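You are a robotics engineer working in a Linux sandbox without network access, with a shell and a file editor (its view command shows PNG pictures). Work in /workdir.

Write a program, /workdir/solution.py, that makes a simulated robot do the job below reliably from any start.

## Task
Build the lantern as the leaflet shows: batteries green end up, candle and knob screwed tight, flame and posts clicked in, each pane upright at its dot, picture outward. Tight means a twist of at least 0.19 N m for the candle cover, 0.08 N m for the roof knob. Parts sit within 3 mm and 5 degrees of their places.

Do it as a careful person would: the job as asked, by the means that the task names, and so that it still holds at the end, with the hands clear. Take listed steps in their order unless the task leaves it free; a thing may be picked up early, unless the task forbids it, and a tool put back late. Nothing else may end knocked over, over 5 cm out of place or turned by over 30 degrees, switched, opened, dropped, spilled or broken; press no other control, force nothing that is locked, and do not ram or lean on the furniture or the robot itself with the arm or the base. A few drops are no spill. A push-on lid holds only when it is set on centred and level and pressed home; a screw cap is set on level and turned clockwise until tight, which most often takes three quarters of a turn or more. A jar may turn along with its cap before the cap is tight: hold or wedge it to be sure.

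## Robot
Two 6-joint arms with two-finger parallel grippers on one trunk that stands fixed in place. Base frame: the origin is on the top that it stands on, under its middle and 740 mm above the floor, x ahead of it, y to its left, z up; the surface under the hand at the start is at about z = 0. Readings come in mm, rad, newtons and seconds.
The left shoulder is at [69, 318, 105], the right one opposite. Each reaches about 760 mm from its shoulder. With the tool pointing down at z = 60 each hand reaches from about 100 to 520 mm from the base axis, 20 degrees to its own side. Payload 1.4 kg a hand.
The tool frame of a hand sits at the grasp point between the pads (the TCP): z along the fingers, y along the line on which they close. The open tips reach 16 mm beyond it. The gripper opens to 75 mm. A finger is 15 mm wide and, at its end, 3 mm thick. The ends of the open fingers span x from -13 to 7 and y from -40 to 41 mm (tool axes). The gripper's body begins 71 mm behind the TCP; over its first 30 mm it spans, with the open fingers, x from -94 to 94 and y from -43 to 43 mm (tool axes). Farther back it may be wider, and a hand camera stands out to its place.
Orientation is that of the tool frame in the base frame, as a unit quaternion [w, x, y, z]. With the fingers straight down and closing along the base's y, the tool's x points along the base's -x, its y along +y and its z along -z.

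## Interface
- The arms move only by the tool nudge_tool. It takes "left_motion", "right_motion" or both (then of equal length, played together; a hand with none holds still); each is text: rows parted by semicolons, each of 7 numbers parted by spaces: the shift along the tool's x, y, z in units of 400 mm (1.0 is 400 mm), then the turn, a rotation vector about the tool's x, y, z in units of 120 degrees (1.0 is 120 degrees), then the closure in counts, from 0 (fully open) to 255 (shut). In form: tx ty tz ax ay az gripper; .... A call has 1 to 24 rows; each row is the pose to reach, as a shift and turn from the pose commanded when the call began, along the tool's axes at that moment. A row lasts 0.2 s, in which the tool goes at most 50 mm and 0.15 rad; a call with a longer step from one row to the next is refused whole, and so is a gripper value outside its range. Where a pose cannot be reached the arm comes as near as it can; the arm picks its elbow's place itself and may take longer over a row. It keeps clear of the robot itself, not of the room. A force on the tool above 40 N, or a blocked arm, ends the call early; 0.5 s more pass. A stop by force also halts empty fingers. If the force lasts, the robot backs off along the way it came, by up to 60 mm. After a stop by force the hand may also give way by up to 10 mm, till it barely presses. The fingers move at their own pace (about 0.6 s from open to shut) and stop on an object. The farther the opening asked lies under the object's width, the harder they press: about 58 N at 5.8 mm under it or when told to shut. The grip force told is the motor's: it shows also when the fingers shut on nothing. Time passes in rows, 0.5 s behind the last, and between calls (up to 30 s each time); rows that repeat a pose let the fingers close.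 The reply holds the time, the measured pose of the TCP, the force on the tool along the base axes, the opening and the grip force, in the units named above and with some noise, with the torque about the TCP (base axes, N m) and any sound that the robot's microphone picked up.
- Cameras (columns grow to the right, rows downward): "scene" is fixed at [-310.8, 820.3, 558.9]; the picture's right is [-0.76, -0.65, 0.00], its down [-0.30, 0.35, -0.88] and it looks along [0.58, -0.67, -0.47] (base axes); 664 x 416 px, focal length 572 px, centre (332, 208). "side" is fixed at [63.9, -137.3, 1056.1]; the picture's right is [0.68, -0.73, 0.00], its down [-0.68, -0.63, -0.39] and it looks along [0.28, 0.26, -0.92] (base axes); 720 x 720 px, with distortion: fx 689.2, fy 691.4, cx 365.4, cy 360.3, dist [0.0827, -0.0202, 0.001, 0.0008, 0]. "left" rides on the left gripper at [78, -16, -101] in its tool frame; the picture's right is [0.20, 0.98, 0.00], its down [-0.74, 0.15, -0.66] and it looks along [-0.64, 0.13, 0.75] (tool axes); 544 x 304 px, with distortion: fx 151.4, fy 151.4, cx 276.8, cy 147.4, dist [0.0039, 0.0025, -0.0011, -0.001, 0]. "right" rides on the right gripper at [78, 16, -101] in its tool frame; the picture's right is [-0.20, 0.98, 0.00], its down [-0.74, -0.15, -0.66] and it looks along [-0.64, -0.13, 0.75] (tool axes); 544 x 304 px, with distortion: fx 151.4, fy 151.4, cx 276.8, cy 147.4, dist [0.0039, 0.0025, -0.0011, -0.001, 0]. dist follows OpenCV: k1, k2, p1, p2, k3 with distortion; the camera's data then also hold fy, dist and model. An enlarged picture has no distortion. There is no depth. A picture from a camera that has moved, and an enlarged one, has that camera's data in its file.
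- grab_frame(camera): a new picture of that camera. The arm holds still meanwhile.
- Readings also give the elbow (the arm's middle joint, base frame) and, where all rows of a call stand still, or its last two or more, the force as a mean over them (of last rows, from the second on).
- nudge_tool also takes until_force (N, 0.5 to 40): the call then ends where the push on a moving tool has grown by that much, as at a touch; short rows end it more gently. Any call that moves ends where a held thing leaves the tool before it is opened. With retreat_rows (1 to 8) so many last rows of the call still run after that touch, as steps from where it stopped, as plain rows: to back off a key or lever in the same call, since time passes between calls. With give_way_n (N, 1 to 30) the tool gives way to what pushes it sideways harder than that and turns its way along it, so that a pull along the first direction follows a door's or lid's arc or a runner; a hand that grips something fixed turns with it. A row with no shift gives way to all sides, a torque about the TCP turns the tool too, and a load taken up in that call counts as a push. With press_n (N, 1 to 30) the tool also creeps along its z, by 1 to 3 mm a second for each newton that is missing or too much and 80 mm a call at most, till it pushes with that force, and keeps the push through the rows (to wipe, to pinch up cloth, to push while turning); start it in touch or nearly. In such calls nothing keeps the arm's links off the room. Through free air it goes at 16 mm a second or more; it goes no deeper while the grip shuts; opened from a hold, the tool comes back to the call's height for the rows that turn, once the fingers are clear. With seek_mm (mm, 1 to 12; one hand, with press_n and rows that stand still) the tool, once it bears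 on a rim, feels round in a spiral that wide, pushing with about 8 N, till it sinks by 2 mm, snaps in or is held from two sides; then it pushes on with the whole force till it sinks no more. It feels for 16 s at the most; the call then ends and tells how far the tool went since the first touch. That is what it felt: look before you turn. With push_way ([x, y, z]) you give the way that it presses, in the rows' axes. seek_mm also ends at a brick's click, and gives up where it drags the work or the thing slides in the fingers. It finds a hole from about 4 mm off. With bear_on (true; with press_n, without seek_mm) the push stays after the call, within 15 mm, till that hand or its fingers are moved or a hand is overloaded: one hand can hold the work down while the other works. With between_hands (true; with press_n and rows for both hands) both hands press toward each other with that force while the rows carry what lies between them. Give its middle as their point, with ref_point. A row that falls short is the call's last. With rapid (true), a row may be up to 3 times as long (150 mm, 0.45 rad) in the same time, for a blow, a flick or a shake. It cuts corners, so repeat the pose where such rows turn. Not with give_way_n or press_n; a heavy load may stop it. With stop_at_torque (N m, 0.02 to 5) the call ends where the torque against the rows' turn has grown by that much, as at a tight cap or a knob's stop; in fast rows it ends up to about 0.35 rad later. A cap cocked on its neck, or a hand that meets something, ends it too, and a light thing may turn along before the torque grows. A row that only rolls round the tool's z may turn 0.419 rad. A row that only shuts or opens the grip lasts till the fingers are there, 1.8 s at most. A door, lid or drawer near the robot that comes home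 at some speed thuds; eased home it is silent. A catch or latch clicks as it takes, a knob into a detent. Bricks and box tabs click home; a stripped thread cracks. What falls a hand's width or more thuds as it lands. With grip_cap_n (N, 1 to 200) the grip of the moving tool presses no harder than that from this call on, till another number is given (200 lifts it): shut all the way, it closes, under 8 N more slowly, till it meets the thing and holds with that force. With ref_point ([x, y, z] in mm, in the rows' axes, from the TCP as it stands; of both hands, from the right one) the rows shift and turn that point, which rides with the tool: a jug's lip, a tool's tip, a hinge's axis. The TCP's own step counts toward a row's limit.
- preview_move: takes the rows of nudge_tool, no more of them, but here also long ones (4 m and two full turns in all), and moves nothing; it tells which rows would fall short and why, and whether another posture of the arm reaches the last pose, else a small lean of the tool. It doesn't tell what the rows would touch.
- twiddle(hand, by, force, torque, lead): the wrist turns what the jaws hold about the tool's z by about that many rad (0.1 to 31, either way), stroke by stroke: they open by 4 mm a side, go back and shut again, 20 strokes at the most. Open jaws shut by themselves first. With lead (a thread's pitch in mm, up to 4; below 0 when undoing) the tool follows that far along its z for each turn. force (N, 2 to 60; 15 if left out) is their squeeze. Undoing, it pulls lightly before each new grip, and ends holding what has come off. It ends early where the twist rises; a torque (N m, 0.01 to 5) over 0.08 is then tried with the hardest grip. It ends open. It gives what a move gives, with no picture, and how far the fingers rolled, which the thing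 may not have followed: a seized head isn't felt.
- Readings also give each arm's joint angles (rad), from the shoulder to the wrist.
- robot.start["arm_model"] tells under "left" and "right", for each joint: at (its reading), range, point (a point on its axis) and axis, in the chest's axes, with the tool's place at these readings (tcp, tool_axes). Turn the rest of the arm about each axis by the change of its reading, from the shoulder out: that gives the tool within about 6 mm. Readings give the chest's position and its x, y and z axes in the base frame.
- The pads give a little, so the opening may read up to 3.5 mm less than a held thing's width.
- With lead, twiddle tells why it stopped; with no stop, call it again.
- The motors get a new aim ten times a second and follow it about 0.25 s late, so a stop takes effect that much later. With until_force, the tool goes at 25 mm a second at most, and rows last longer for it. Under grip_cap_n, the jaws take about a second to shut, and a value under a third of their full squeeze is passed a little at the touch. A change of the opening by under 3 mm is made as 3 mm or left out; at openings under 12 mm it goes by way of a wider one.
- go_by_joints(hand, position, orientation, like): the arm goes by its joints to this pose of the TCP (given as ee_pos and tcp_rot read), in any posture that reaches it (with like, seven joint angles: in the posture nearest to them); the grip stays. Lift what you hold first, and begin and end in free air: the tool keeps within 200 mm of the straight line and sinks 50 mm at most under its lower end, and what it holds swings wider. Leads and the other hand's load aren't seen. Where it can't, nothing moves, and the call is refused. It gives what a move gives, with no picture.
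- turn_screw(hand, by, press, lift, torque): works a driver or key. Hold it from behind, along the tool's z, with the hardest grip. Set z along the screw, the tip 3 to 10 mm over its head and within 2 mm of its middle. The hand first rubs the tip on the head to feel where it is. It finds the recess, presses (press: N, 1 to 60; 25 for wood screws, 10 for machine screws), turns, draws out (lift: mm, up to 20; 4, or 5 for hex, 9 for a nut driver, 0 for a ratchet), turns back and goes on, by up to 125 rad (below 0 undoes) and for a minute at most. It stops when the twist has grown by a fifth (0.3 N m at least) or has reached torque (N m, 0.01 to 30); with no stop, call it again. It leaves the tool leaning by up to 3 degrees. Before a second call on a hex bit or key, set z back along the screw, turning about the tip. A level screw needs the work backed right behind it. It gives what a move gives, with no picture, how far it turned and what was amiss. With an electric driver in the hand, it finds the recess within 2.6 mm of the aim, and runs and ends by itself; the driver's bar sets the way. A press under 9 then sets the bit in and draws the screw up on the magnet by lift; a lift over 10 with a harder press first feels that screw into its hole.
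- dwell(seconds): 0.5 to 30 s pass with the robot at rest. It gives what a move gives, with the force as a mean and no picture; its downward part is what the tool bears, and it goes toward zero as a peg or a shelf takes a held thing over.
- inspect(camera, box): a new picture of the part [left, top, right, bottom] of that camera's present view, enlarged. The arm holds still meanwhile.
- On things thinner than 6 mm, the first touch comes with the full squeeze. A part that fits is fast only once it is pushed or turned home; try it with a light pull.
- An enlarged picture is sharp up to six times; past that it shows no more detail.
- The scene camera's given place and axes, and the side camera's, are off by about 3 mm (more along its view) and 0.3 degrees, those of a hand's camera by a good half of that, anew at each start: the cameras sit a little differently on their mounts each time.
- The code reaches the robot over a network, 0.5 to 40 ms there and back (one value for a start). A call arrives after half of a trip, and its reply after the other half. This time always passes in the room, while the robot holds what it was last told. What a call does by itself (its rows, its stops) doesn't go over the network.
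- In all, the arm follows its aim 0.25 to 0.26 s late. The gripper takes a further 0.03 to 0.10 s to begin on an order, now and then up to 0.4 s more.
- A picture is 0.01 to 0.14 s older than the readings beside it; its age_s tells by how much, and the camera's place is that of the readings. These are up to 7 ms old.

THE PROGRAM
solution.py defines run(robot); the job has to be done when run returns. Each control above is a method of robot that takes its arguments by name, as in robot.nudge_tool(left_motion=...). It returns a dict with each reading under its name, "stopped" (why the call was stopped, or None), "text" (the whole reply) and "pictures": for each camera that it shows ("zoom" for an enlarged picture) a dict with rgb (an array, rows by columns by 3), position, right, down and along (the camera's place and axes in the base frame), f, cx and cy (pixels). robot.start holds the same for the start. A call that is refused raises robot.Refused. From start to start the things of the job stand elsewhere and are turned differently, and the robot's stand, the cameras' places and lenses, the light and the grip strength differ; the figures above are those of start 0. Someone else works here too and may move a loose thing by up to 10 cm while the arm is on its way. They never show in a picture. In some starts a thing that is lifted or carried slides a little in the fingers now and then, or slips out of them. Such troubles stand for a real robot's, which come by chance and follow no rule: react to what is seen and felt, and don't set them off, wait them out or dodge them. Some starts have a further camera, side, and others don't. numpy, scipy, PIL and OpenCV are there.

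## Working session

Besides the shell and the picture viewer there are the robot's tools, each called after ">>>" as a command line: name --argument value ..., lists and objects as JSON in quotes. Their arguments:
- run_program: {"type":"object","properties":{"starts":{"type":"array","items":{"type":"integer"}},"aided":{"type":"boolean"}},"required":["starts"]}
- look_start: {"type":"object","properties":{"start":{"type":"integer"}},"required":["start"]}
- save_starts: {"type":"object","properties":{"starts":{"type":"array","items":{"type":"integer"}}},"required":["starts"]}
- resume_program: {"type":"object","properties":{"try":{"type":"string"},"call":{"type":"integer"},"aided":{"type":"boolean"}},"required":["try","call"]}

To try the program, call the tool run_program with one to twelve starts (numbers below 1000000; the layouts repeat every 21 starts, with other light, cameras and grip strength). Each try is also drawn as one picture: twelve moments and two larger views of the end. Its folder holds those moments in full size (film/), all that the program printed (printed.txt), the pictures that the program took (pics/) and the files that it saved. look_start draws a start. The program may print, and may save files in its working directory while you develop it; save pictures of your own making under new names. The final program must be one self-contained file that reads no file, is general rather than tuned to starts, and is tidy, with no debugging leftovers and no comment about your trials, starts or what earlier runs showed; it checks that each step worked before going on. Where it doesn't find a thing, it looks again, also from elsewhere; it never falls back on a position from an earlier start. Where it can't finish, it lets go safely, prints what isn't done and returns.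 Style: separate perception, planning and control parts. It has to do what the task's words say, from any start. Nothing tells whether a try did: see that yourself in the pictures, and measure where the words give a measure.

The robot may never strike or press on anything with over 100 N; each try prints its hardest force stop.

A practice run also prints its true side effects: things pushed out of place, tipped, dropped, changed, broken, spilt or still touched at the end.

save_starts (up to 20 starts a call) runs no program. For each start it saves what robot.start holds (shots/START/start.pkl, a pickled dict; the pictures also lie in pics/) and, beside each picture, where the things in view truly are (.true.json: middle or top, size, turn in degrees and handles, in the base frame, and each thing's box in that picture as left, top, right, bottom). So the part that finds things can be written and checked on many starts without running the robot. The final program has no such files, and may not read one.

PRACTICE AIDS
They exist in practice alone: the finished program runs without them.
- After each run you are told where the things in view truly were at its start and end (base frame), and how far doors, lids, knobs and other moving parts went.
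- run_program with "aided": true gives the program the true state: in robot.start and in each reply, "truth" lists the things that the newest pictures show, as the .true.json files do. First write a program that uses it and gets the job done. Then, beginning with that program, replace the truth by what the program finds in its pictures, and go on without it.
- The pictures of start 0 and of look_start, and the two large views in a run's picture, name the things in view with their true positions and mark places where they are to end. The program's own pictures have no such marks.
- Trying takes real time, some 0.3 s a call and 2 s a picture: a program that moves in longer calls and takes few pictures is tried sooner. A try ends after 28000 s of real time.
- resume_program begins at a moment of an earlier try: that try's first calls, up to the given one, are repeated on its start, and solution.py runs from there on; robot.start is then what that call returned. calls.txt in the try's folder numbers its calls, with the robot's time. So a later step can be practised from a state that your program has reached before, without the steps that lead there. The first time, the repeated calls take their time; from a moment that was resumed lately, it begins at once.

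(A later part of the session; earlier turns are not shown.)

```bash
cd /workdir && cat src/k_skills.py
```

```text
# ============================================================================
# Control: handling parts
# ============================================================================

def squeezed(T, tool, grip):
    """Where a thing at T ends when the fingers of this tool close on it."""
    across = tool[:3, 1]
    T = about(tool[:3, 3], turn_onto(T[:3, :3] @ grip[:3, 1], across)) @ T
    return shift(*across * ((tool[:3, 3] - apply(T, grip[:3, 3])) @ across)) @ T


class Worker:
    """Takes, carries and seats parts, looking before and after each move."""

    def __init__(self, belief, eyes, arms):
        self.belief, self.eyes, self.arms = belief, eyes, arms
        self.clicks_before = 0

    # ---- looking

    def outline(self, thing):
        return apply(self.belief.frame(thing), thing.kind.corners)

    def check(self, cameras, thing):
        """Looks at a thing, which has to be about where it is believed to be."""
        if self.eyes.look(cameras, [thing], self.outline(thing)).get(thing, 0) < Eyes.ENOUGH:
            raise Lost(thing)

    def watch(self, hand, point, things, postures_to_come):
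        """Brings the other hand's camera to look at a point from the side."""
        belief, mate = self.belief, OTHER[hand]
        own = unit((self.eyes.eye(hand)[:3, 3] - point)[:2])

        def wish(offsets):
            distance = np.linalg.norm(offsets, axis=1)
            return ((distance - 200) / 110) ** 2 + ((offsets[:, 2] / distance - 0.45) / 0.3) ** 2 + 1.5 * (unit(offsets[:, :2]) @ own) ** 2

        room = Room(belief, mate, other=np.vstack([belief.posture(hand), postures_to_come]))
        goal = viewpoint(self.eyes, mate, [point], wish, room, belief.balls(hand), things, 32.0)
        if goal is not None:
            self.arms.go(mate, goal)

    def study_joint(self, cameras, thing, seat):
        """Looks at a part together with what it goes into."""
        mouth = seat.place(self.belief) @ shift(0, 0, seat.mouths[0] + thing.kind.low[2])
        points = np.vstack([self.outline(thing), apply(mouth, ring(max(thing.kind.radius, 45), 0))])
        return self.eyes.look(cameras, [thing] + seat.marks, points, 10)

    def confirm(self, cameras, thing, seat, shares=()):
        """Studies a joint, and makes sure that both of its sides have been seen."""
        shares = dict(shares)
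        for some in (cameras, ["scene", "side"]):
            for seen, share in self.study_joint(some, thing, seat).items():
                shares[seen] = max(share, shares.get(seen, 0))
            missing = [] if shares.get(thing, 0) >= Eyes.ENOUGH else [thing]
            if seat.marks and max(shares.get(mark, 0) for mark in seat.marks) < Eyes.ENOUGH:
                missing.insert(0, root_of(seat.parent))
            if not missing:
                return
        raise Lost(missing[0])

    def offset(self, thing, seat):
        """How far a part is from its seat: sideways at its worst corner, and in height."""
        kind = thing.kind
        T = inverse(seat.place(self.belief)) @ self.belief.frame(thing)
        feet = kind.corners[::2] if kind.folds else vec(0, 0, kind.low[2])[None]
        moves = apply(T, feet) - feet
        return float(np.linalg.norm(moves[:, :2], axis=1).max()), float(moves[:, 2].mean())

    def seated(self, seat):
        aside, height = self.offset(seat.occupant, seat)
        return aside < 2 and abs(height) < 1.5 and tilt_of(self.belief.frame(seat.occupant)) < 3.5 * DEG

    def entered(self, seat):
        aside, height = self.offset(seat.occupant, seat)
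        return aside < 2.5 and height < seat.mouths[-1] - 1.5 and tilt_of(self.belief.frame(seat.occupant)) < 8 * DEG

    def touched(self, thing, seat, much=1.0):
        """Allows for a part and the lantern having shifted in a contact."""
        if seat.parent is not None:
            self.belief.loosen(root_of(seat.parent), much * spreads(0.7, 0, 0, 0.01))
            if seat.parent.kind in (FRAME, ROOF):
                self.belief.loosen(seat.parent, much * spreads(0.2, 0.4, 0.003, 0.003))
        if thing.parent in HANDS:
            self.belief.loosen(thing, much * vec(0.4, 0.2, 0.4, 0.01, 0.02, 0.005), self.belief.frame(thing.parent) @ shift(0, 0, 6))

    # ---- taking and letting go

    def reach(self, hand, tool, opening=None):
        """Takes a hand to a pose, with the other one out of the way."""
        goal = postures(self.belief.foot(hand), tool)[0]
        if np.isnan(goal).any():
            raise Trouble(f"out of the {hand} arm's reach")
        if travel(self.belief.posture(OTHER[hand]), REST) > 60:
            self.arms.go(OTHER[hand], REST)
        self.arms.go(hand, goal, opening)

    def grasp(self, thing, hand, grip):
        """Comes down on a thing by sight and shuts the fingers on it."""
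        belief, arms, kind = self.belief, self.arms, thing.kind

        def tool(height):
            return shift(0, 0, height) @ belief.frame(thing) @ grip

        hover = float(hover_for(kind, belief.frame(thing), tool(0)))
        self.reach(hand, tool(hover), open_for(kind))
        self.check([hand], thing)
        for height in (hover - 10, 10):
            arms.hover(hand, tool(height))
            self.check([hand], thing)
        arms.line(hand, tool(0), step=5)
        self.eyes.look([hand], [thing], self.outline(thing))
        self.shut(thing, hand)

    def shut(self, thing, hand):
        self.arms.set_opening(hand, 0)
        if abs(self.belief.opening[hand] - thing.kind.width + 1.5) > 3.5:
            raise Lost(thing)

    def take_hold(self, thing, hand, grip):
        """Takes in that a thing now rides between the fingers."""
        belief = self.belief
        T = squeezed(belief.frame(thing), belief.frame(hand), grip)
        belief.put(thing, T, vec(0.7, 0.15, 0.7, 0.01, 0.03, 0.01), hand, belief.frame(hand) @ shift(0, 0, 6))

    def pick(self, thing, hand, grip):
        self.grasp(thing, hand, grip)
        self.take_hold(thing, hand, grip)
        self.arms.hover(hand, shift(0, 0, 40) @ self.belief.frame(hand), step=8)
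        self.belief.jolt(thing, 0.3)
        self.eyes.look([hand], [thing], self.outline(thing))

    def let_go(self, thing, hand):
        """Opens the fingers and lifts them clear of a thing."""
        self.arms.set_opening(hand, release_for(thing.kind))
        tool = self.belief.frame(hand)
        self.arms.hover(hand, shift(0, 0, float(hover_for(thing.kind, self.belief.frame(thing), tool))) @ tool, step=10)

    def release(self, thing, seat):
        """Leaves a held part in its seat, and looks how it sits there."""
        belief, hand = self.belief, thing.parent
        self.arms.relax(hand)
        held_at = inverse(seat.place(belief)) @ belief.frame(thing)
        belief.put(thing, seat.place(belief) @ shift(0, 0, max(held_at[2, 3], 0)), spreads(0.6, 3, 0.02, 0.015), seat.parent)
        seat.occupant = thing
        self.let_go(thing, hand)
        self.touched(thing, seat)
        self.confirm([hand, OTHER[hand]], thing, seat)

    def withdraw(self, hand):
        """Lifts a hand straight up, with its fingers open if they hold nothing, until it is clear of things."""
        belief, arms = self.belief, self.arms
        if not belief.held(hand) and arms.closure[hand] == 255:
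            arms.set_opening(hand, belief.opening[hand] + 14)
        room, tool = Room(belief, hand), belief.frame(hand)
        Q = postures(room.foot, np.array([shift(0, 0, z) @ tool for z in range(0, 160, 10)]))
        Q = Q[:max(np.argmin(np.append(room.slack(Q) > 0.0, False)), 1)]
        gaps = room.clearance(np.nan_to_num(Q), 0.5)
        rise = 10 * np.argmax(np.minimum(gaps, 20))
        if rise:
            arms.line(hand, shift(0, 0, rise) @ tool, step=8)

    def find_in_hand(self, thing):
        """Looks how a thing has slid in the fingers."""
        for much in (1.0, 2.0):
            self.belief.jolt(thing, much)
            if self.eyes.look([thing.parent], [thing], self.outline(thing), 25).get(thing, 0) >= Eyes.ENOUGH:
                return
        raise Lost(thing)

    def unload(self, hand):
        """Lays what a hand holds on a free spot of the table."""
        belief, thing = self.belief, self.belief.held(hand)
        if thing is None:
            return
        T = belief.frame(thing)
        spots = free_spots(belief, Solid(box_corners((150, 450), (-450, 450), (-9, 9))), thing.kind.radius + 25, [thing], 40)
        places = shift(0, 0, 0.3 - apply(T, thing.kind.points)[:, 2].min()) @ shift(-T[0, 3], -T[1, 3]) @ T
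        places = np.array([standing(x, y, 0, yaw) @ places for x, y, _ in spots for yaw in np.arange(6) * math.pi / 3]).reshape(-1, 4, 4)
        cost = rate(Room(belief, hand, ignore=[thing], other=REST), places @ inverse(thing.local), 40, least=-1)
        if not np.isfinite(cost).any():
            raise Trouble(f"no place for the {thing.kind.name}")
        self.set_down(thing, places[cost.argmin()])

    # ---- seating

    def tool_for(self, thing, seat, height):
        return seat.place(self.belief) @ shift(0, 0, height) @ inverse(thing.local)

    def approach(self, thing, seat):
        """Brings a held part over its seat, turned as suits the arm, with the other hand watching."""
        belief, hand, kind, top = self.belief, thing.parent, thing.kind, seat.mouths[0]
        room = Room(belief, hand, release_for(kind), ignore=[thing], other=REST)
        tools = seat.place(belief) @ likenesses(kind) @ inverse(thing.local)
        cost = rate(room, tools, top + 10, least=-3) + 0.1 * np.abs(np.nan_to_num(postures(room.foot, tools)[:, 5]))
        if not np.isfinite(cost).any():
            raise Trouble(f"the {kind.name} cannot reach its seat in this grip")
        seat.local = seat.local @ likenesses(kind)[cost.argmin()]
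        self.reach(hand, self.tool_for(thing, seat, top + 14))
        self.touched(thing, seat, 2)
        shares = self.study_joint([hand], thing, seat)
        if seat.marks:
            lower = postures(room.foot, np.array([self.tool_for(thing, seat, z) for z in (0, top / 2)]))
            self.watch(hand, apply(seat.place(belief), (0, 0, top + kind.low[2])), [thing, seat.parent], lower)
            self.confirm([OTHER[hand]], thing, seat, shares)

    def enter(self, thing, seat, mouth):
        """Feels a held part into an opening, lifting and aiming anew when it lands on the rim."""
        arms, hand = self.arms, thing.parent
        cameras, shallow = [hand, OTHER[hand]], thing.kind is KNOB
        for attempt in range(10):
            for height in (2.5, 3.5) if attempt and shallow else (6, 3.5):
                arms.hover(hand, self.tool_for(thing, seat, mouth + height), step=8)
                self.touched(thing, seat, 3 * (attempt and shallow))
                self.study_joint(cameras, thing, seat)
                aside, height = self.offset(thing, seat)
                trace("aim", (aside, height - mouth))
                if attempt and shallow and height < mouth - 0.5:
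                    return
            for depth in (4, 8):
                arms.line(hand, self.tool_for(thing, seat, mouth - depth), step=1.5)
                self.touched(thing, seat)
                self.study_joint(cameras, thing, seat)
                aside, height = self.offset(thing, seat)
                trace("down", (aside, height - mouth))
                if height < mouth - 2.8 and aside < 2.5 or shallow and height < mouth - 0.8 and aside < 1.5:
                    return
                if depth == 8 and aside < 0.6 and (seat.clicks or shallow):
                    return
                if aside > 2:
                    break
        raise Trouble(f"the {thing.kind.name} does not go in")

    def lower(self, thing, seat, height):
        """Slides a part that has entered down to this height."""
        while self.offset(thing, seat)[1] > height + 30:
            before = self.offset(thing, seat)[1]
            self.arms.line(thing.parent, self.tool_for(thing, seat, before - 28), step=5)
            self.touched(thing, seat)
            self.study_joint([thing.parent, OTHER[thing.parent]], thing, seat)
            trace("lower", self.offset(thing, seat))
            if self.offset(thing, seat)[1] > before - 8:
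                raise Trouble(f"the {thing.kind.name} is stuck")
        self.arms.line(thing.parent, self.tool_for(thing, seat, height), step=4)

    def push_home(self, thing, seat):
        """Pushes a held part down, harder each time, until it has clicked or has come to its floor."""
        arms, hand = self.arms, thing.parent
        for newtons in (12, 20, 27, 33) if seat.clicks else (3, 8, 16):
            stopped = arms.press(hand, apply(self.belief.frame(thing), (0, 0, 0)), newtons)
            arms.relax(hand)
            self.touched(thing, seat, 2)
            self.study_joint([hand, OTHER[hand]], thing, seat)
            height, clicked = self.offset(thing, seat)[1], arms.clicks > self.clicks_before
            trace("push", newtons, self.offset(thing, seat), clicked)
            if height < 1.5 and (clicked or not seat.clicks) or height < 0.5 and newtons > 30:
                return True
            if stopped:
                break
        return False

    def fasten(self, thing, seat):
        """Pushes or screws home a held part that is in its seat, and lets go of it."""
        seat.fast = False
        try:
            seat.fast = self.screw(thing, seat) if seat.twist else self.push_home(thing, seat)
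        finally:
            if thing.parent in HANDS:
                self.release(thing, seat)

    def insert(self, thing, seat):
        """Takes a held part all the way into its seat, and leaves it there."""
        self.approach(thing, seat)
        self.clicks_before = self.arms.clicks
        for mouth in seat.mouths:
            if mouth != seat.mouths[0]:
                self.lower(thing, seat, mouth + 8)
            self.enter(thing, seat, mouth)
        self.lower(thing, seat, -2)
        self.fasten(thing, seat)

    def refit(self, thing, seat, hand, grip):
        """Takes hold again of a part that is in its seat but not home, and fastens it."""
        belief = self.belief
        T = belief.frame(thing)
        lower = postures(belief.foot(hand), np.array([shift(0, 0, z) @ T @ grip for z in (0, 40)]))
        self.grasp(thing, hand, grip)
        self.take_hold(thing, hand, grip)
        seat.local = seat.local @ turn_z(yaw_of(inverse(seat.place(belief)) @ belief.frame(thing)) * (thing.kind.folds == 0))
        self.clicks_before = self.arms.clicks
        try:
            self.watch(hand, T[:3, 3], [thing, seat.parent], lower)
        finally:
            self.fasten(thing, seat)

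    def set_down(self, thing, place):
        """Sets a held part down on the table."""
        seat = Seat(None, place)
        self.approach(thing, seat)
        hand = thing.parent
        self.arms.hover(hand, self.tool_for(thing, seat, 7))
        self.arms.line(hand, self.tool_for(thing, seat, -2.5), step=2)
        self.arms.relax(hand)
        self.belief.put(thing, place, spreads(3, 0.3, 0.01, 0.06))
        self.let_go(thing, hand)
        self.check([hand], thing)

    # ---- turning

    def arc(self, hand, centre, angle, room):
        """Tool poses round an upright axis, as far toward this angle as the arm has room."""
        steps = np.arange(1, int(abs(angle) / 0.1) + 1) * math.copysign(0.1, angle)
        tools = shift(*centre) @ turns(2, steps) @ shift(*-centre) @ self.belief.frame(hand)
        Q = postures(room.foot, tools)
        able = (room.slack(Q) > 0.05) & (Q[:, 2] > 0.5) & (room.clearance(np.nan_to_num(Q)) > 2)
        return tools[:np.argmin(np.append(able, False))]

    def swing(self, hand, tools, centre, newtons=0.0):
        """Follows tool poses while pushing down at a point."""
        arms = self.arms
        arms.anchor(hand)
        aims = arms.aims_for(hand, tools) + [arms.bend(hand, q, centre, newtons) for q in postures(self.belief.foot(hand), tools)]
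        rows = [arms.aim[hand]]
        for aim in aims:
            count = math.ceil(max(gap_between(*link_frames(arm_foot(hand), np.array([rows[-1], aim]))[-1]) / vec(40, 0.135)))
            rows += list(np.linspace(rows[-1], aim, max(count, 1) + 1)[1:])
        return arms.play(hand, rows[1:])

    def regrip(self, thing, seat, room):
        """Lets go of a part on its thread and takes it again as far back as the arm goes."""
        belief, arms, hand = self.belief, self.arms, thing.parent
        arms.relax(hand)
        self.touched(thing, seat)
        self.study_joint([OTHER[hand], hand], thing, seat)
        grip = inverse(thing.local)
        belief.put(thing, seat.place(belief) @ shift(0, 0, self.offset(thing, seat)[1]), spreads(0.2, 0.4, 0.005), seat.parent)
        arms.set_opening(hand, open_for(thing.kind))
        centre = belief.frame(thing)[:3, 3]
        tools = self.arc(hand, centre, 4.2, room)
        if len(tools):
            self.swing(hand, tools, centre)
        self.study_joint([OTHER[hand], hand], thing, seat)
        T = belief.frame(thing)
        T = T @ turn_z(yaw_of(inverse(T) @ belief.frame(hand) @ inverse(grip)))
        thing.local = inverse(belief.frame(seat.parent)) @ T
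        arms.hover(hand, T @ grip)
        self.shut(thing, hand)
        self.take_hold(thing, hand, grip)

    def screw(self, thing, seat):
        """Turns a held part down its thread until it stands still under the seat's twist.

        The hand's push holds the lantern on the table, so the twist stays below what turns the lantern along.
        """
        belief, hand, base = self.belief, thing.parent, root_of(seat.parent)
        room = Room(belief, hand, open_for(thing.kind), ignore=[thing])
        firm = max(45 * seat.twist - 2, 4.0)
        newtons, turned, height = 4.0, 0.0, self.offset(thing, seat)[1]
        while turned < 30 + 75 / seat.pitch and newtons < firm + 13:
            centre, free = belief.frame(thing)[:3, 3], (height - 1.5) / seat.pitch * 2 * math.pi
            span = 0.25 if newtons >= firm > 4 else 0.5 if free < 3 else min(free / 3, 4.2)
            tools = self.arc(hand, centre, -span - 0.01, room)
            stroke = 0.1 * len(tools)
            turned += stroke + 0.1
            if len(tools) >= 2:
                before, along = inverse(belief.frame(base)) @ belief.frame(thing), 0.3 * stroke * (stroke < 0.8)
                self.swing(hand, tools, centre, newtons)
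                felt = self.arms.reply[hand + "_ft_torque"][2]
                belief.put(base, belief.frame(base) @ turn_z(-along), spreads(1.5, 0.1, 0.002, max(along, 0.05)))
                self.touched(thing, seat)
                self.confirm([OTHER[hand], hand], thing, seat)
                gained = stroke + wrap(yaw_of(before) - yaw_of(inverse(belief.frame(base)) @ belief.frame(thing)) - stroke)
                height = self.offset(thing, seat)[1]
                trace("screw", (stroke, gained, felt, height))
                if gained < 0.3 * stroke:
                    if newtons >= firm and (felt >= seat.twist or newtons > firm + 3):
                        return height < 2
                    newtons = max(newtons + 4, firm)
                elif height < 1.1 or gained < 0.7 * stroke:
                    newtons = max(newtons, firm)
            if stroke < span - 0.1:
                self.regrip(thing, seat, room)
        return False

    def slide(self, base, handles, goal):
        """Slides the lantern over the table to a pose, by one of the handles."""
        belief, arms = self.belief, self.arms
        for _ in range(5):
            distance, angle = gap_between(belief.frame(base), goal)
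            if distance < 10 and angle < 0.12:
                return
            hand, handle, grip, path = plan_slide(belief, base, handles, goal)
            if hand is None:
                break
            self.grasp(handle, hand, grip)
            start, tool = belief.frame(base), belief.frame(hand)
            self.swing(hand, path @ inverse(path[0]) @ tool, tool[:3, 3])
            arms.relax(hand)
            belief.put(base, flattened(belief.frame(hand) @ inverse(tool) @ start), spreads(3, 0.1, 0.002, 0.04))
            self.let_go(handle, hand)
            self.check([hand, "scene"], base)
            trace("slid", gap_between(belief.frame(base), goal))
        raise Trouble("the lantern cannot be slid")
```

```bash
cd /workdir && cat src/h_find.py
```

```text
# ============================================================================
# Perception: finding things
# ============================================================================

def lying(kind, roll=0.0):
    """A kind on its side, with its middle over the origin."""
    T = turn_y(math.pi / 2) @ turn_z(roll) @ shift(0, 0, -kind.middle[2])
    return shift(0, 0, -apply(T, kind.points)[:, 2].min()) @ T


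def on_axis(*heights):
    return np.outer(heights, UP)


class Quarry:
    """How to look for a kind: how many there are, the material that some of its points show, the pitch
    of the search, how it may rest at first and after a fall, and the parts (kind, pose) that it holds."""

    def __init__(self, count, material, keys, pitch, rests=(shift(),), falls=(), load=(), lean=0.002, rise=0.15):
        self.count, self.material, self.keys, self.pitch = count, MATERIAL_INDEX[material], keys, pitch
        self.rests, self.falls, self.load, self.lean, self.rise = list(rests), list(falls), list(load), lean, rise


PANE_SLOTS = {"green": (60, -40), "blue": (-60, 40), "pink": (-60, -40), "yellow": (60, 40)}
QUARRIES = {
    BASE: Quarry(1, "brown", ring(55, BASE_TOP, count=8), 6),
    ROOF: Quarry(1, "slate", ring(38, 28, count=6), 6),
    FRAME: Quarry(1, "brown", ring(55, 8, count=8), 6, [shift(z=18)], [shift()]),
    COVER: Quarry(1, "wax", on_axis(31, 50), 5, falls=[lying(COVER)]),
    PANE_RACK: Quarry(1, "wood", ring(45, 14, count=8), 9, load=[(PANES[c], shift(x, y, 5)) for c, (x, y) in PANE_SLOTS.items()]),
    POST_RACK: Quarry(1, "wood", ring(22, 19, count=6), 5, load=[(POST, shift(x, 0, 19)) for x in (-78, -26, 26, 78)]),
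    BATTERY: Quarry(3, "lime", on_axis(44), 2.5, falls=[lying(BATTERY), shift(z=5)]),
    FLAME: Quarry(1, "orange", on_axis(17), 2.5, [lying(FLAME), shift(z=8)], lean=0.03, rise=3),
    KNOB: Quarry(1, "red", on_axis(18), 3, [shift(z=6)], [lying(KNOB)], rise=8),
    BAR: Quarry(0, "wood", ring(15, 17, count=4), 7),
    POST: Quarry(0, "brown", on_axis(25, 50, 75, 100), 3.5, [], [lying(POST)]),
}
LANDMARKS = (BASE, ROOF, FRAME, COVER, PANE_RACK, POST_RACK)
TABLE_RANGE = ((20, 550), (-660, 660))
TABLE_SPOTS = box_corners(range(60, 540, 30), range(-630, 631, 30), (10,))
LEAFLET_SPOTS = box_corners(range(470, 690, 6), range(-450, 450, 6), (0,))
LEAFLET_REST = turn_z(-math.pi / 2) @ turn_x(-0.425)


class Colours:
    """For each material, how much each pixel of a picture is like it."""

    def __init__(self, view):
        self.view, self.tones = view, view.tones(cv2.GaussianBlur(view.rgb, (0, 0), 1.0))
        self.maps, self.sighted = {}, []

    def at(self, material, points):
        """The likeness at points in the camera's frame; NaN out of view."""
        if material not in self.maps:
            self.maps[material] = np.pad(likeness(self.tones, material, 2.5), 1, constant_values=np.nan)
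        view, depth = self.view, np.maximum(points[..., 2], 1e-3)
        u, v = (np.clip(points[..., k] / depth * view.focal[k] + view.centre[k] + 1.5, 0, size + 1).astype(np.int32)
                for k, size in enumerate((view.width, view.height)))
        return self.maps[material][v, u]


def probes(parts, eye, step):
    """Pairs of points just inside and outside the outlines of parts (kind, pose), and the materials inside."""
    rows = []
    for kind, T in parts:
        E = kind.shape.edges(apply(inverse(T), eye))
        E = E[E[:, 10] == 0]
        rows.append(np.column_stack([apply(T, E[:, :3]), E[:, 3:6] @ T[:3, :3].T, E[:, 6:9] @ T[:3, :3].T, E[:, 9]]))
    E = np.vstack(rows)
    E = E[::1 + len(E) // 120]
    sight = unit(E[:, :3] - eye)
    out = unit(np.cross(E[:, 3:6], sight))
    out *= -np.sign((out * E[:, 6:9]).sum(1))[:, None] * step
    bodies = [(shift(*-eye) @ T, kind.shape.solids, -0.35) for kind, T in parts]
    rim = ~hidden(E[:, :3] + out - eye + (300 if len(parts) == 1 else 0) * sight, bodies)
    return E[rim, :3] - out[rim], E[rim, :3] + out[rim], E[rim, 9].astype(int)


def hunches(colours, eye, parts, spots, pitch, span):
    """For each spot on the table: how well the outlines of parts fit there at best, and at which yaw."""
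    reach = max(np.linalg.norm(apply(T, kind.points)[:, :2], axis=1).max() for kind, T in parts)
    yaws = np.linspace(0, span, int(span * reach / pitch / 1.5) + 1, endpoint=False)
    scores = np.zeros((len(spots), len(yaws)))
    cells = np.unique(np.round(unit(spots - eye[:3, 3]) * 3), axis=0, return_inverse=True)[1].ravel()
    for cell in range(cells.max() + 1):
        some = np.flatnonzero(cells == cell)
        middle = spots[some].mean(0)
        origins = apply(inverse(eye), spots[some]).astype(np.float32)[:, None]
        step = max(0.7 * pitch, 2 * norm(middle - eye[:3, 3]) / colours.view.focal[0])
        for k, yaw in enumerate(yaws):
            inner, outer, materials = probes([(kind, turn_z(yaw) @ T) for kind, T in parts], eye[:3, 3] - middle, step)
            for material in np.unique(materials):
                a, b = (colours.at(material, origins + (side[materials == material] @ eye[:3, :3]).astype(np.float32))
                        for side in (inner, outer))
                scores[some, k] += np.nan_to_num((a - b) / (a + b + 0.25), nan=0.1).clip(-0.1, 0.55).sum(1) / len(materials) / 0.55
    return scores.max(1), yaws[scores.argmax(1)]


class Finder:
    """Searches undistorted pictures for things, enters them in the belief and keeps count of their sightings."""

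    def __init__(self, belief, eyes):
        self.belief, self.eyes = belief, eyes
        self.paper, self.covered = np.zeros(len(LEAFLET_SPOTS)), np.zeros(len(TABLE_SPOTS))
        self.settled = False

    # ---- what is known

    def loose(self, kind=None):
        """The things that stand on the table by themselves, the surest first."""
        things = [t for t in self.belief.things if t.parent is None and t.kind in QUARRIES and kind in (None, t.kind) and not t.lost]
        return sorted(things, key=lambda t: -self.merit(t))

    def merit(self, thing):
        return sum(np.clip(quality - 0.42, -0.15, 0.5) * min(count / 30, 1) for _, quality, count in thing.sightings)

    def sure(self, thing):
        """Whether a thing has shown well from different sides."""
        eyes = np.array([eye for eye, quality, _ in thing.sightings if quality > 0.56]).reshape(-1, 3)
        rays = unit(eyes - apply(self.belief.frame(thing), thing.kind.middle))
        return len(rays) > 1 and (rays @ rays.T).min() < 0.96 and self.merit(thing) > 0.55

    def missing(self):
        return [kind for kind, quarry in QUARRIES.items() if sum(self.sure(t) for t in self.loose(kind)) < quarry.count]

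    def overlaps(self, thing, share=0.3):
        """Whether a better known thing takes up the same room."""
        points = apply(self.belief.frame(thing), 0.7 * thing.kind.points + 0.3 * thing.kind.middle)
        for other in self.belief.things:
            root, alike = root_of(other), other.kind is thing.kind
            if root is not thing and not root.lost and root.parent is None and (self.merit(root) >= self.merit(thing) if alike else root.kind in LANDMARKS and self.sure(root)):
                local = apply(inverse(self.belief.frame(other)), points)
                depth = np.min([solid.distance(local) for solid in other.kind.shape.solids], axis=0)
                if (depth < (9 if alike else -1)).mean() > share:
                    return True
        return False

    # ---- sighting known things

    def fit(self, colours, things):
        """Fits things, with all that they carry. Gives the fit, its gain, and for each thing its quality and its count of edges."""
        parts = [t for t in self.belief.things if root_of(t) in things]
        fit, K = self.eyes.fit(colours.view, parts)
        counts = np.array([[count * (root_of(t) is thing) for t, count in zip(parts, fit.counts)] for thing in things])
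        plausible = fit.x @ fit.x < 24 + 5 * len(parts)
        return fit, K, plausible * (counts @ fit.quality) / np.maximum(counts.sum(1), 14), counts.sum(1)

    def note(self, colours, thing, quality, count):
        thing.sightings.append((self.eyes.eye(colours.view.camera)[:3, 3], quality, count))
        trace("sight", thing.kind.name, round(quality, 2), count, self.belief.frame(thing)[:3, 3])
        if quality >= 0.5:
            for part in self.belief.family(thing):
                colours.sighted.append(part)
                if quality > 0.6 and root_of(part).kind is not BASE or len(self.belief.family(thing)) == 1:
                    self.orient(colours, part)

    def sight(self, colours, thing, least):
        """Fits one thing to a picture and notes how well it showed. Tells whether that was this well."""
        fit, K, (quality,), (count,) = self.fit(colours, [thing])
        if count < 14 * len(fit.counts) or quality < least and not thing.sightings:
            return False
        if quality >= least:
            beyond_doubt = thing.kind in LANDMARKS and quality > 0.72 and count > 60 and fit.x @ fit.x < 12 + 4 * len(fit.counts)
            self.eyes.accept(fit, K, None if beyond_doubt else self.belief.family(thing))
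        self.note(colours, thing, quality, count)
        return quality >= least

    def in_view(self, colours, thing):
        parts = self.belief.family(thing)
        points = np.vstack([apply(self.belief.frame(t), t.kind.points[::3]) for t in parts])
        local = apply(inverse(self.eyes.eye(colours.view.camera)), points)
        return (colours.view.inside(colours.view.project(local)) & self.eyes.sees(colours.view.camera, points, parts)).mean() > 0.25

    def take_bearings(self, colours):
        """Corrects the camera's pose by the known landmarks that agree with each other; gives these."""
        things = [t for t in self.loose() if t.kind in LANDMARKS and self.merit(t) > 0.2 and self.in_view(colours, t)]
        while things:
            fit, K, quality, counts = self.fit(colours, things)
            trace("bearings", "", [t.kind.name for t in things], quality * 100, counts, round(float(fit.x @ fit.x), 1))
            if quality.min() > 0.52 and np.dot(quality - 0.45, counts) > 18:
                self.eyes.accept(fit, K)
                for sighting in zip(things, quality, counts):
                    self.note(colours, *sighting)
                break
            del things[quality.argmin()]
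        return things

    def orient(self, colours, thing):
        """Turns the base by its dots, the frame by its stand and a pane by its picture, where the outline cannot tell."""
        camera, T = colours.view.camera, self.belief.frame(thing)
        back = inverse(self.eyes.eye(camera))
        if thing.kind is BASE:
            dots = apply(T, [(x * DOT_REACH, y * DOT_REACH, BASE_TOP) for x, y in SIDES.values()])
            for k, colour in enumerate(SIDES):
                thing.votes += np.roll(np.nan_to_num(colours.at(MATERIAL_INDEX[colour], apply(back, dots))), -k)
        elif thing.kind is FRAME:
            for k in (0, 1):
                ledges = apply(T @ turn_z(k * math.pi / 2), box_corners(range(-24, 25, 12), (-70, 70), (-14,)))
                thing.votes[k] += np.nansum(colours.at(MATERIAL_INDEX["wood"], apply(back, ledges[self.eyes.sees(camera, ledges)])))
        elif thing.kind in PANES.values():
            side = unit(apply(inverse(back @ T), vec(0, 0, 0)) - thing.kind.middle)[1]
            face = apply(T, box_corners(range(-30, 31, 5), (math.copysign(1.5, side),), range(24, 90, 5)))
            pixels = colours.view.project(apply(back, face[self.eyes.sees(camera, face, [thing])]))
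            hues = sample(colours.tones, pixels[colours.view.inside(pixels)])[:, 1:]
            if abs(side) > 0.3 and len(hues) > 150:
                variety = np.mean(np.linalg.norm(hues - np.median(hues, axis=0), axis=1) > 0.3)
                trace("face", thing.kind.name, round(side, 2), round(variety, 2))
                thing.votes[0 if (variety > 0.2) == (side < 0) else 2] += abs(side)
        k = int(thing.votes.argmax())
        self.belief.turn(thing, k * math.pi / 2)
        thing.votes = np.roll(thing.votes, -k)

    # ---- searching

    def explained(self, colours, kind, keys):
        """Which sets of key points show something of the same colour that has been sighted in this picture."""
        back = inverse(self.eyes.eye(colours.view.camera))
        bodies = [(back @ self.belief.frame(t), t.kind.shape.solids, 2.0) for t in colours.sighted
                  if t in self.belief.things and QUARRIES[kind].material in t.kind.shape.samples[:, 18:]]
        return hidden(3 * apply(back, keys.reshape(-1, 3)), bodies).reshape(keys.shape[:2]).mean(1) > 0.6

    def candidates(self, colours, kind, load, outline, rests):
        """The likeliest poses of a kind with its load, within an outline (x and y ranges), the best first."""
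        quarry, eye = QUARRIES[kind], self.eyes.eye(colours.view.camera)
        spots = box_corners(*(np.arange(low, high, quarry.pitch) for low, high in outline), (0,))
        found = []
        for rest in rests:
            level = abs(rest[2, 2]) > 0.999
            keys = apply(rest, quarry.keys)
            keys = keys if level else (keys * UP)[:1]
            like = np.nan_to_num(colours.at(quarry.material, apply(inverse(eye), spots[:, None] + keys)), nan=0.1).mean(1)
            likely = np.argsort(-like)[:min(3000, (like > 0.12).sum())]
            likely = likely[~self.explained(colours, kind, spots[likely, None] + keys)]
            if len(likely):
                folds = 1 if not level or any(k in PANES.values() for k, _ in load) else 4 if kind is BASE else kind.folds or np.inf
                parts = [(k, rest @ T) for k, T in [(kind, shift())] + load]
                scores, yaws = hunches(colours, eye, parts, spots[likely], quarry.pitch, 2 * math.pi / folds)
                found += [(score, standing(*spot, yaw) @ rest) for score, spot, yaw in zip(scores, spots[likely], yaws) if score > 0.3]
        best = []
        for score, T in sorted(found, key=lambda pair: -pair[0]):
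            if all(norm(T[:3, 3] - other[:3, 3]) > max(4 * quarry.pitch, 0.4 * kind.radius) for other in best):
                best.append(T)
                trace("hunch", kind.name, round(score, 2), T[:3, 3])
                if len(best) > quarry.count + 1:
                    break
        return best

    def try_at(self, colours, thing, T):
        """Puts a thing where a camera seems to show it, as unsure as that camera's pose is. Tells whether it fits there."""
        belief, quarry, middle = self.belief, QUARRIES[thing.kind], apply(T, thing.kind.middle)
        camera = belief.cameras[colours.view.camera]
        if self.explained(colours, thing.kind, apply(T, quarry.keys)[None])[0]:
            return False
        belief.put(thing, T, spreads(300, quarry.rise, quarry.lean, 1), axes=shift(*middle))
        ray = along(middle - belief.frame(camera)[:3, 3], middle)
        belief.pin(thing, camera, ray, vec(0.7 * quarry.pitch, 0.7 * quarry.pitch, *[np.inf] * 4))
        reach = np.linalg.norm((apply(T, thing.kind.points) - middle)[:, :2], axis=1).max()
        belief.pin(thing, camera, shift(*middle), vec(*[np.inf] * 5, min(quarry.pitch / reach, 0.25)))
        return not self.overlaps(thing) and self.sight(colours, thing, 0.58)

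    def discover(self, colours, kind):
        """Enters the things of a kind that a picture shows."""
        belief, quarry = self.belief, QUARRIES[kind]
        for T in self.candidates(colours, kind, quarry.load, TABLE_RANGE, quarry.rests):
            thing = belief.add(kind, T, spreads())
            for part, local in quarry.load:
                lean = vec(0.6, 0.6, 0.3, 0.02, 0.02, 0.02) if part is POST else vec(0.6, 0.6, 0.3, 0.05, 0.003, 0.008)
                belief.add(part, T @ local, lean, thing, T @ local).votes[0] = 0.7
            if not self.try_at(colours, thing, T):
                belief.drop(thing)

    def relocate(self, colours, thing, reach):
        """Searches a picture for a lost thing, this far round its last place."""
        belief, quarry, last = self.belief, QUARRIES[thing.kind], self.belief.frame(thing)
        load = [(t.kind, inverse(last) @ belief.frame(t)) for t in belief.family(thing)[1:]]
        outline = [(max(c - reach, low - 80), min(c + reach, high + 80)) for c, (low, high) in zip(last[:2, 3], TABLE_RANGE)]
        for T in self.candidates(colours, thing.kind, load, outline, quarry.rests + quarry.falls):
            for k in range(4 if thing.kind is BASE else 1):
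                before = belief.snapshot()
                thing.sightings, thing.votes = [], np.zeros(4)
                if self.try_at(colours, thing, T @ turn_z(k * math.pi / 2)):
                    thing.lost = False
                    return
                belief.restore(before)

    def take_grey(self, view):
        """Learns the colour that the table top has for a camera."""
        points = box_corners(range(60, 540, 10), range(-400, 500, 10), (0,))
        pixels = view.project(apply(inverse(self.eyes.eye(view.camera)), points[self.eyes.sees(view.camera, points)]))
        lens = self.eyes.lenses[view.camera]
        lens.table = np.vstack([lens.table, sample(view.rgb, pixels[view.inside(pixels)])])
        if len(lens.table) > 30:
            view.grey = lens.grey = np.log(np.median(lens.table, axis=0) + 8)

    def scan(self, view, reach=0.0):
        """Takes in one picture: sights what is known, gives up what does not show, and searches for what is wanted."""
        if not self.settled:
            self.take_grey(view)
        colours, eye = Colours(view), self.eyes.eye(view.camera)
        done = self.take_bearings(colours)
        for group in (LANDMARKS, [kind for kind in QUARRIES if kind not in LANDMARKS]):
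            for thing in self.loose():
                if thing.kind in group and thing not in done and self.in_view(colours, thing):
                    unreal = not self.sight(colours, thing, 0.5) and self.merit(thing) < 0.08
                    if self.settled:
                        thing.lost = unreal and thing.kind is not BAR
                    elif unreal or self.overlaps(thing):
                        self.belief.drop(thing)
            for kind in group:
                if not self.settled and (kind in self.missing() or kind is BAR):
                    self.discover(colours, kind)
        for thing in self.belief.things:
            if thing.lost and reach:
                self.relocate(colours, thing, reach)
        if not self.settled:
            self.paper += hunches(colours, eye, [(LEAFLET, LEAFLET_REST)], LEAFLET_SPOTS, 14, 0)[0]
        self.covered += self.eyes.sees(view.camera, TABLE_SPOTS) * np.minimum(450 / np.linalg.norm(TABLE_SPOTS - eye[:3, 3], axis=1), 1) ** 2

    def rest(self, thing):
        """Takes in that a small thing rests on the table, on a bar or in one, whichever is nearest."""
        belief, T = self.belief, self.belief.frame(thing)
        middle = apply(T, thing.kind.middle)
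        on_bar = any(BAR.shape.solids[0].distance(apply(inverse(belief.frame(bar)), middle * (1, 1, 0) + UP * 8)) < 0 for bar in self.loose(BAR))
        if thing.kind is KNOB and tilt_of(T) < 0.5:
            belief.put(thing, standing(*T[:2, 3], 17 * on_bar), spreads(2.5, 0.4, 0.004, 0.01))
        elif thing.kind is FLAME and tilt_of(T) > 0.7 and not on_bar:
            belief.put(thing, standing(*middle[:2], 0, math.atan2(T[1, 2], T[0, 2])) @ lying(FLAME), spreads(2, 0.4, 0.04, 0.06), axes=shift(*middle))
        elif thing.kind is FRAME and T[2, 3] > 9:
            stands = [t for t in belief.things if t.kind is STAND] or [belief.add(STAND, shift(), spreads())]
            belief.put(stands[0], flattened(T), spreads(1, 0.1, 0.002, 0.01))

    def settle(self):
        """Ends the survey: keeps the best of each kind, and sets up the obstacles round the kit."""
        belief = self.belief
        for kind, quarry in QUARRIES.items():
            for k, thing in enumerate(self.loose(kind)):
                if self.merit(thing) < 0.3 or self.overlaps(thing, 0.04) if kind is BAR else k >= quarry.count:
                    belief.drop(thing)
        for thing in self.loose():
            self.rest(thing)
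        ys = np.concatenate([apply(belief.frame(t), t.kind.corners)[:, 1] for t in self.loose() if t.kind is not BAR])
        low, high = ys.min(), ys.max()
        among = (LEAFLET_SPOTS[:, 1] > low) & (LEAFLET_SPOTS[:, 1] < high)
        sheet = apply(shift(*LEAFLET_SPOTS[np.argmax(self.paper * among)]) @ LEAFLET_REST, LEAFLET.corners * (1.04, 1, 1.02))
        belief.fixtures = FIXTURES + [Solid(np.vstack([sheet - (10, 0, 0), sheet * (0, 1, 1) + (720, 0, 0)]))]
        for edge, way in ((low, -1), (high, 1)):
            belief.fixtures += [Solid(box_corners((130, 720), (edge + way * gap, way * 1500), (0, top))) for gap, top in ((45, 45), (140, 230))]
        self.settled = True
```

```bash
cd /workdir && cat dev/tp.py dev/why.py dev/harness.py dev/exp_job.py dev/build.sh dev/lg dev/lt
```

```text
"""offline: survey -> plan the whole job with a teleporting worker"""
import sys,pickle,glob,time,os
sys.path.insert(0,'/workdir/dev')
from lib import *
import lib,scene,harness as H
np.set_printoptions(precision=0,suppress=True,linewidth=200)
lib.Eyes.fit=H._fit;lib.Eyes.study=H._study
def state(s):
    p=f'/workdir/dev/cache/{s}.pkl'
    if os.path.exists(p): return H.load(p)
    lib.trace=lambda *a:0
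    st,D,T=pickle.load(open(sorted(glob.glob(f'/workdir/runs/*_start{s}/survey.pkl'))[-1],'rb'))
    b=Belief(st);eyes=Eyes(scene.Fake(st),b);f=Finder(b,eyes)
    for c,r,v in sorted(D,key=lambda d:d[0] not in HANDS):
        v.rgb=cv2.imdecode(v.rgb,1).astype(np.float32);v.trimmed(.022);b.read(r);f.scan(v)
    print(s,'missing',[k.name for k in f.missing()])
    f.settle();eyes.robot=None
    os.makedirs('/workdir/dev/cache',exist_ok=True)
    with open(p,'wb') as o: P=H._P(o);P.K=H._kinds();P.dump((b,f))
    return b,f
class W(Worker):
    def pick(s,t,h,g): s.belief.put(t,s.belief.frame(h)@inverse(g),spreads(),h)
    def insert(s,t,seat):
        b,h=s.belief,t.parent
        room=Room(b,h,release_for(t.kind),ignore=[t],other=REST)
        c=rate(room,seat.place(b)@likenesses(t.kind)@inverse(t.local),seat.mouths[0]+10,least=-3)
        seat.local=seat.local@likenesses(t.kind)[c.argmin()]
        b.put(t,seat.place(b),spreads(),seat.parent);seat.occupant=t;seat.fast=True
    def set_down(s,t,p): s.belief.put(t,p,spreads());OUT.append('STOP')
    def slide(s,base,handles,goal):
        b=s.belief
        for _ in range(5):
            d,a=gap_between(b.frame(base),goal)
            if d<10 and a<.12: return
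            hand,handle,grip,path=plan_slide(b,base,handles,goal)
            if hand is None: break
            OUT.append(f'SLIDE({d:.0f},{a/DEG:.0f})');base.local=path[-1]
        raise Trouble('cannot slide')
OUT=[];HOOK=None
def top(b,path,mark=None):
    im=np.full((400,720,3),255,np.uint8);px=lambda P:np.column_stack([360-P[:,1]/2,380-P[:,0]/2]).astype(np.int32)
    for s in b.fixtures: cv2.polylines(im,[cv2.convexHull(px(s.corners))],True,(160,160,160))
    for t in b.things:
        for s in t.kind.shape.solids: cv2.polylines(im,[cv2.convexHull(px(apply(b.frame(t),s.corners)))],True,(0,0,255) if t is mark else (0,0,0))
    for h in HANDS: cv2.circle(im,tuple(px(arm_foot(h)[None,:3,3])[0].tolist()),26,(255,0,0))
    cv2.putText(im,path[-10:],(5,390),0,.6,(0,0,0));cv2.imwrite(path,im)
def one(s):
    b,f=state(s);OUT.clear();t0=time.process_time()
    for h in HANDS: b.q[h]=REST.copy();b.features[h]=b._features(h,REST)
    def tr(*a):
        if a[0]=='plan': OUT.append(f'{a[1][:3]}{a[3][0].upper()}{a[2]:.1f}')
        if a[0]=='detour': OUT.append(f'[{a[1]:.1f},{a[2]:.1f}]')
        if a[0]=='TROUBLE': OUT.append('!!'+a[2])
    lib.trace=tr
    j=Job.__new__(Job);j.belief=b;j.worker=W(b,None,None);j.scout=type('S',(),dict(finder=f,survey=lambda s:0))()
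    def mend(t,seat):
        th=[x for x in b.things if x.kind is kind and root_of(x) is not j.base][0]
        OUT.append(f'at{b.frame(th)[:3,3]} pick{[round(pick_costs(b,h,th)[0].min(),1) for h in HANDS]} seat{[round(seat_costs(b,h,th,seat).min(),1) for h in HANDS]}'.replace('np.float64',''))
        top(b,f'/workdir/view/top{s}.png',th)
        if HOOK: HOOK(j,th,seat)
        raise KeyError
    j.mend=mend;j.prepare()
    for j.doing,kind,seat in leaflet_steps(j.base):
        if not any(t.kind is kind and root_of(t) is not j.base for t in b.things): OUT.append('none');continue
        try: j.complete(kind,seat)
        except KeyError:
            t=next(t for t in b.things if t.kind is kind and root_of(t) is not j.base);b.put(t,seat.place(b),spreads(),seat.parent);seat.occupant=t
    print(s,'L',s%21,f'cpu{time.process_time()-t0:.0f}',' '.join(OUT),flush=True)
if __name__=='__main__':
    S=[int(a) for a in sys.argv[1:] if a.isdigit()] or [105,1]+list(range(107,126))
    import multiprocessing as mp
    with mp.Pool(2) as p: p.map(one,S,1)
import sys;sys.path.insert(0,'/workdir/dev')
import tp
from tp import *
np.set_printoptions(precision=2,suppress=True,linewidth=200)
def parts(b,h,room,Q):
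    c,r=arm_balls(room.foot,Q[None],room.tool_balls);c=c[0];fixed=3;own=7;tool=len(room.tool_balls)
    out={'self':(np.linalg.norm(c[:tool,None]-c[None,-own:],axis=-1)-r[:tool,None]-r[-own:]).min()+4,'table':(c[:-fixed,2]-r[:-fixed]).min(),'mate':(cdist(c[:-fixed],room.mate[0])-room.mate[1]-r[:-fixed,None]).min()-10}
    for n,T,s in [(f'fix{i}',np.eye(4),s) for i,s in enumerate(b.fixtures)]+[(t.kind.name,b.frame(t),s) for t in b.things for s in t.kind.shape.solids]:
        d=s.distance(apply(inverse(T),c[:-fixed]))-r[:-fixed];k=d.argmin()
        if d[k]<out.get(n,99): out[n]=d[k]
    return {k:round(float(v),1) for k,v in out.items() if v<3}
def hook(j,th,seat):
    b=j.belief;T=b.frame(th);print('==',th.kind.name,T[:3,3],'axis',T[:3,2],'yaw',yaw_of(T)/DEG)
    for h in HANDS:
        room=Room(b,h,open_for(th.kind),other=REST);tools=gripping(th.kind,T).reshape(-1,4,4);lift=hover_for(th.kind,T,tools)
        Q=postures(room.foot,tools);U=postures(room.foot,np.array([shift(0,0,z)@t for z,t in zip(lift,tools)]));sl=np.minimum(room.slack(Q),room.slack(U))
        gap=np.minimum(room.clearance(np.nan_to_num(Q)),room.clearance(np.nan_to_num(U)));score=np.minimum((sl-.05)*60,gap-1.5)
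        for k in np.argsort(-score)[:3]:
            if sl[k]>-1: print(' ',h,f'slack{sl[k]:.2f} gap{gap[k]:.1f} tilt{180-tilt_of(tools[k])/DEG:.0f}',Q[k],parts(b,h,room,Q[k]),parts(b,h,room,U[k]))
tp.HOOK=hook
for s in sys.argv[1:]: tp.one(int(s))
"""dev: logging wrappers, checkpoints"""
import os,pickle,time,sys,copy
import numpy as np,cv2
import lib
from draw import draw
np.set_printoptions(precision=2,suppress=True,linewidth=220)
LOG=open('log.txt','a');T0=time.time()
def log(*a):
    print(*a,file=LOG);LOG.flush()
class Wrap:
    calls=0;sim=0
    def __init__(s,r,n=0): s.r=r;s.start=r.start;s.Refused=r.Refused;Wrap.calls=n;s.truth=None
    def __getattr__(s,name):
        f=getattr(s.r,name)
        def g(**k):
            Wrap.calls+=1
            out=f(**k)
            if out.get('truth'): s.truth=out['truth']
            if 'time_s' in out: Wrap.sim=out['time_s']
            if name not in('inspect','grab_frame'):
                h=k.get('hand') or ('left' if 'left_motion' in k else 'right');rows=k.get(h+'_motion','').count(';')+1
                txt=' | '.join(l for l in out['text'].split('\n') if l.strip() and not l.startswith(('stops so far','left_','right_','time_s','chest','left joints','right joints')))
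                log(f"  c{Wrap.calls} t{Wrap.sim:.1f} {name} {h} rows{rows}",{a:b for a,b in k.items() if a not in('left_motion','right_motion','hand','position','orientation')} or '','pos',out[h+'_ee_pos'],'F',out[h+'_force'],'M',out[h+'_ft_torque'],'w',out[h+'_width'],out[h+'_grip_force'],'STOP '+out['stopped'] if out['stopped'] else '',txt[:400])
            return out
        return g
lib.trace=lambda *a:log('    ',*[np.array(x) if isinstance(x,tuple) else x for x in a])
KEEP=[];SAVE={'views':False,'pics':True}
_fit=lib.Eyes.fit;_study=lib.Eyes.study;N=[0];FITS=[]
def fit(self,view,things):
    f,K=_fit(self,view,things);FITS.append((f,list(things)));return f,K
def study(self,view,things,*a,**k):
    FITS.clear();out=_study(self,view,things,*a,**k)
    if FITS:
        N[0]+=1;f,th=FITS[-1];name=f'{Wrap.calls:04d}_{N[0]:03d}'
        log(f'  v{name} {view.camera} f{view.focal[0]:.0f}',' '.join(f'{t.kind.name}:{s:.2f}' for t,s in out.items()),'n',FITS[0][0].counts,'chi %.1f'%(f.x@f.x))
        if SAVE['pics']:
            os.makedirs('dbg',exist_ok=True);ims=[draw(g,1.3)[0] for g in([FITS[0][0]])];cv2.imwrite(f'dbg/{name}.jpg',ims[0])
        if SAVE['views']:
            os.makedirs('views',exist_ok=True);f,th=FITS[0];v=copy.copy(view);v.rgb=v.rgb.astype(np.uint8)
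            pickle.dump((v,[(t.kind.name,T,s,c,sc) for t,T,s,c,sc in zip(th,f.places(f.x),f.support,f.counts,f.screens(f.x))]),open(f'views/{name}.pkl','wb'))
    return out
lib.Eyes.fit=fit;lib.Eyes.study=study

# ---- checkpoints
import io
def _kinds():
    K={k.name:k for k in vars(lib).values() if isinstance(k,lib.Kind)};K.update({k.name:k for k in lib.PANES.values()})
    K.update({f'finger{s}':k for s,k in lib.FINGER_KINDS.items()});return K
class _P(pickle.Pickler):
    def persistent_id(s,o):
        if isinstance(o,lib.Kind): return next(n for n,k in s.K.items() if k is o)
        if isinstance(o,Wrap): return '#robot'
class _U(pickle.Unpickler):
    def persistent_load(s,n): return s.robot if n=='#robot' else s.K[n]
def checkpoint(state,label):
    os.makedirs('cp',exist_ok=True)
    with open(f'cp/{Wrap.calls}.pkl','wb') as f:
        p=_P(f);p.K=_kinds();p.dump(state)
    log(f'=== CP {Wrap.calls} t{Wrap.sim:.0f} real{time.time()-T0:.0f} cpu{time.process_time():.0f} {label}')
def load(path,robot=None):
    u=_U(open(path,'rb'));u.K=_kinds();u.robot=robot;return u.load()
def resumed(robot):
    """state from dev/resume.txt ('run call') if this is a resumed try"""
    if robot.start.get('time_s',1)==0: return None
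    run,call=open('/workdir/dev/resume.txt').read().split()[:2];Wrap.calls=int(call)
    log('RESUMED',run,call);return load(f'/workdir/runs/{run}/cp/{call}.pkl',robot)
_play=lib.Arms.play
def play(self,hand,aims,*a,**k):
    out=_play(self,hand,aims,*a,**k);F=lib.arm_foot(hand)
    LAG.append((hand,self.aim[hand]-self.belief.q[hand]));return out
LAG=[];lib.Arms.play=play
import sys;sys.path.insert(0,'/workdir/dev')
from aided import *
def resync(robot,b,eyes,base):
    eyes.whole('scene');t=next(t for t in robot.truth if t['name']=='lantern base');T=scene.truth_pose(t)[1];d,a=gap_between(T,b.frame(base))
    if d>6 or a>.06: log('RESYNC',d,a);b.put(base,T,spreads(4,.1,.002,.03))
def run(robot):
    robot=harness.Wrap(robot);harness.SAVE['views']=True
    st=harness.resumed(robot)
    if st is None:
        st=setup(robot);checkpoint(st,'setup')
    b,eyes,arms,th=st;base=th[BASE][0];w=Worker(b,eyes,arms);resync(robot,b,eyes,base)
    if not hasattr(arms,'sag'): arms.sag={h:np.zeros(6) for h in HANDS}
    arms.clicks=0
    if th.get('n')==15: b.put(th[ROOF][0],b.frame(th[FRAME][0])@shift(0,0,1.5)@turn_z(yaw_of(th[ROOF][0].local)),spreads(.7,1,.004,.01),th[FRAME][0]);eyes.whole('scene');log([t for t in robot.truth if 'roof' in t['name']])
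    for t in b.things:
        if t.kind.name.endswith('pane'): t.kind=next(k for k in PANES.values() if k.name==t.kind.name)
    if 'area' not in th:
        P=np.array([b.frame(t)[:3,3] for t in b.things]);th['area']=Solid(np.vstack([P*vec(1,1,0)+vec(0,0,z) for z in(-9,9)]))
    area=th['area'];posts=th[POST];cover=th[COVER][0];frame=th[FRAME][0];roof=th[ROOF][0]
    def fit(things,seat):
        things=[t for t in things if t.parent is None]
        for _ in range(4):
            t0=time.process_time()
            (c,h,g),t=min(((plan_transfer(b,t,seat),t) for t in things),key=lambda p:p[0][0]);log('plan',t.kind.name,c,h,np.degrees(math.acos(-g[2,2])),g[:3,3])
            if c>2.5:
                handles=[p for p in posts if p.parent is base] or [p for p in [cover] if p.parent is base]
                L=plan_lantern(b,base,t,seat,area) if handles else (np.inf,)
                S=plan_stopover(b,t,seat,area) if t.kind is not POST and t.kind not in PANES.values() else (np.inf,)
                log('lantern',L[0],'stopover',S[0],'cpu',time.process_time()-t0)
                if L[0]<min(c,S[0]+1): log(L[1]);w.slide(base,handles,L[1]);checkpoint(st,'slid');continue
                if S[0]+1<c: log(S[1:]);w.pick(t,S[1],S[2]);w.set_down(t,S[3]);checkpoint(st,'stopover');continue
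            assert np.isfinite(c)
            w.pick(t,h,g);log('inhand',twist_of(t.local@g))
            w.insert(t,seat);log('DONE',t.kind.name,seat.fast,w.offset(t,seat));assert seat.fast
            b.put(t,seat.place(b),spreads(.25,.25,.004,.004),seat.parent);th['n']=th.get('n',0)+1;checkpoint(st,t.kind.name);return
    steps=[(th[BATTERY],Seat(base,shift(x*CELL_PITCH,0,24),(14,),[base])) for x in(0,-1,1)]
    steps+=[([cover],Seat(base,shift(0,0,24),(51,14),[base],twist=.38)),(th[FLAME],Seat(cover,shift(0,0,55),(7,),[cover,base],clicks=True))]
    steps+=[(posts,Seat(base,shift(48*x,48*y,24),(12,),[base],clicks=True)) for x,y in CORNERS]
    steps+=[(th[PANES[c]],Seat(base,turn_z(k*math.pi/2)@shift(0,-48,24),(110,),[base]+posts)) for k,c in enumerate(SIDES)]
    steps+=[([frame],Seat(base,shift(0,0,134),(7,),[base]+posts)),([roof],Seat(frame,shift(0,0,1.5),(6.5,),[frame,base])),(th[KNOB],Seat(roof,shift(0,0,60),(9.7,),[roof],twist=.16))]
    for things,seat in steps[th.get('n',0):]: fit(things,seat)
#!/bin/bash
cd /workdir; cat src/*.py > dev/lib.py
#!/bin/bash
# last run's log
d=$(ls -d /workdir/runs/* | tail -1); sed 's/  */ /g; s/nudge_tool //' $d/log.txt | cut -c1-${1:-230}
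#!/bin/bash
# traces only of a run (default last): lt [run] [width]
d=${1:-$(ls -d /workdir/runs/* | tail -1)}; [ -d "$d" ] || d=$(ls -d /workdir/runs/$1* | tail -1)
grep -v '^  [cv][0-9]' $d/log.txt | sed 's/  */ /g' | cut -c1-${2:-150} | awk '/^ (aim|down|lower|push|screw|tighten)/{printf "%s",$0;n=1;next}{if(n)print "";n=0;print}END{print ""}'
```

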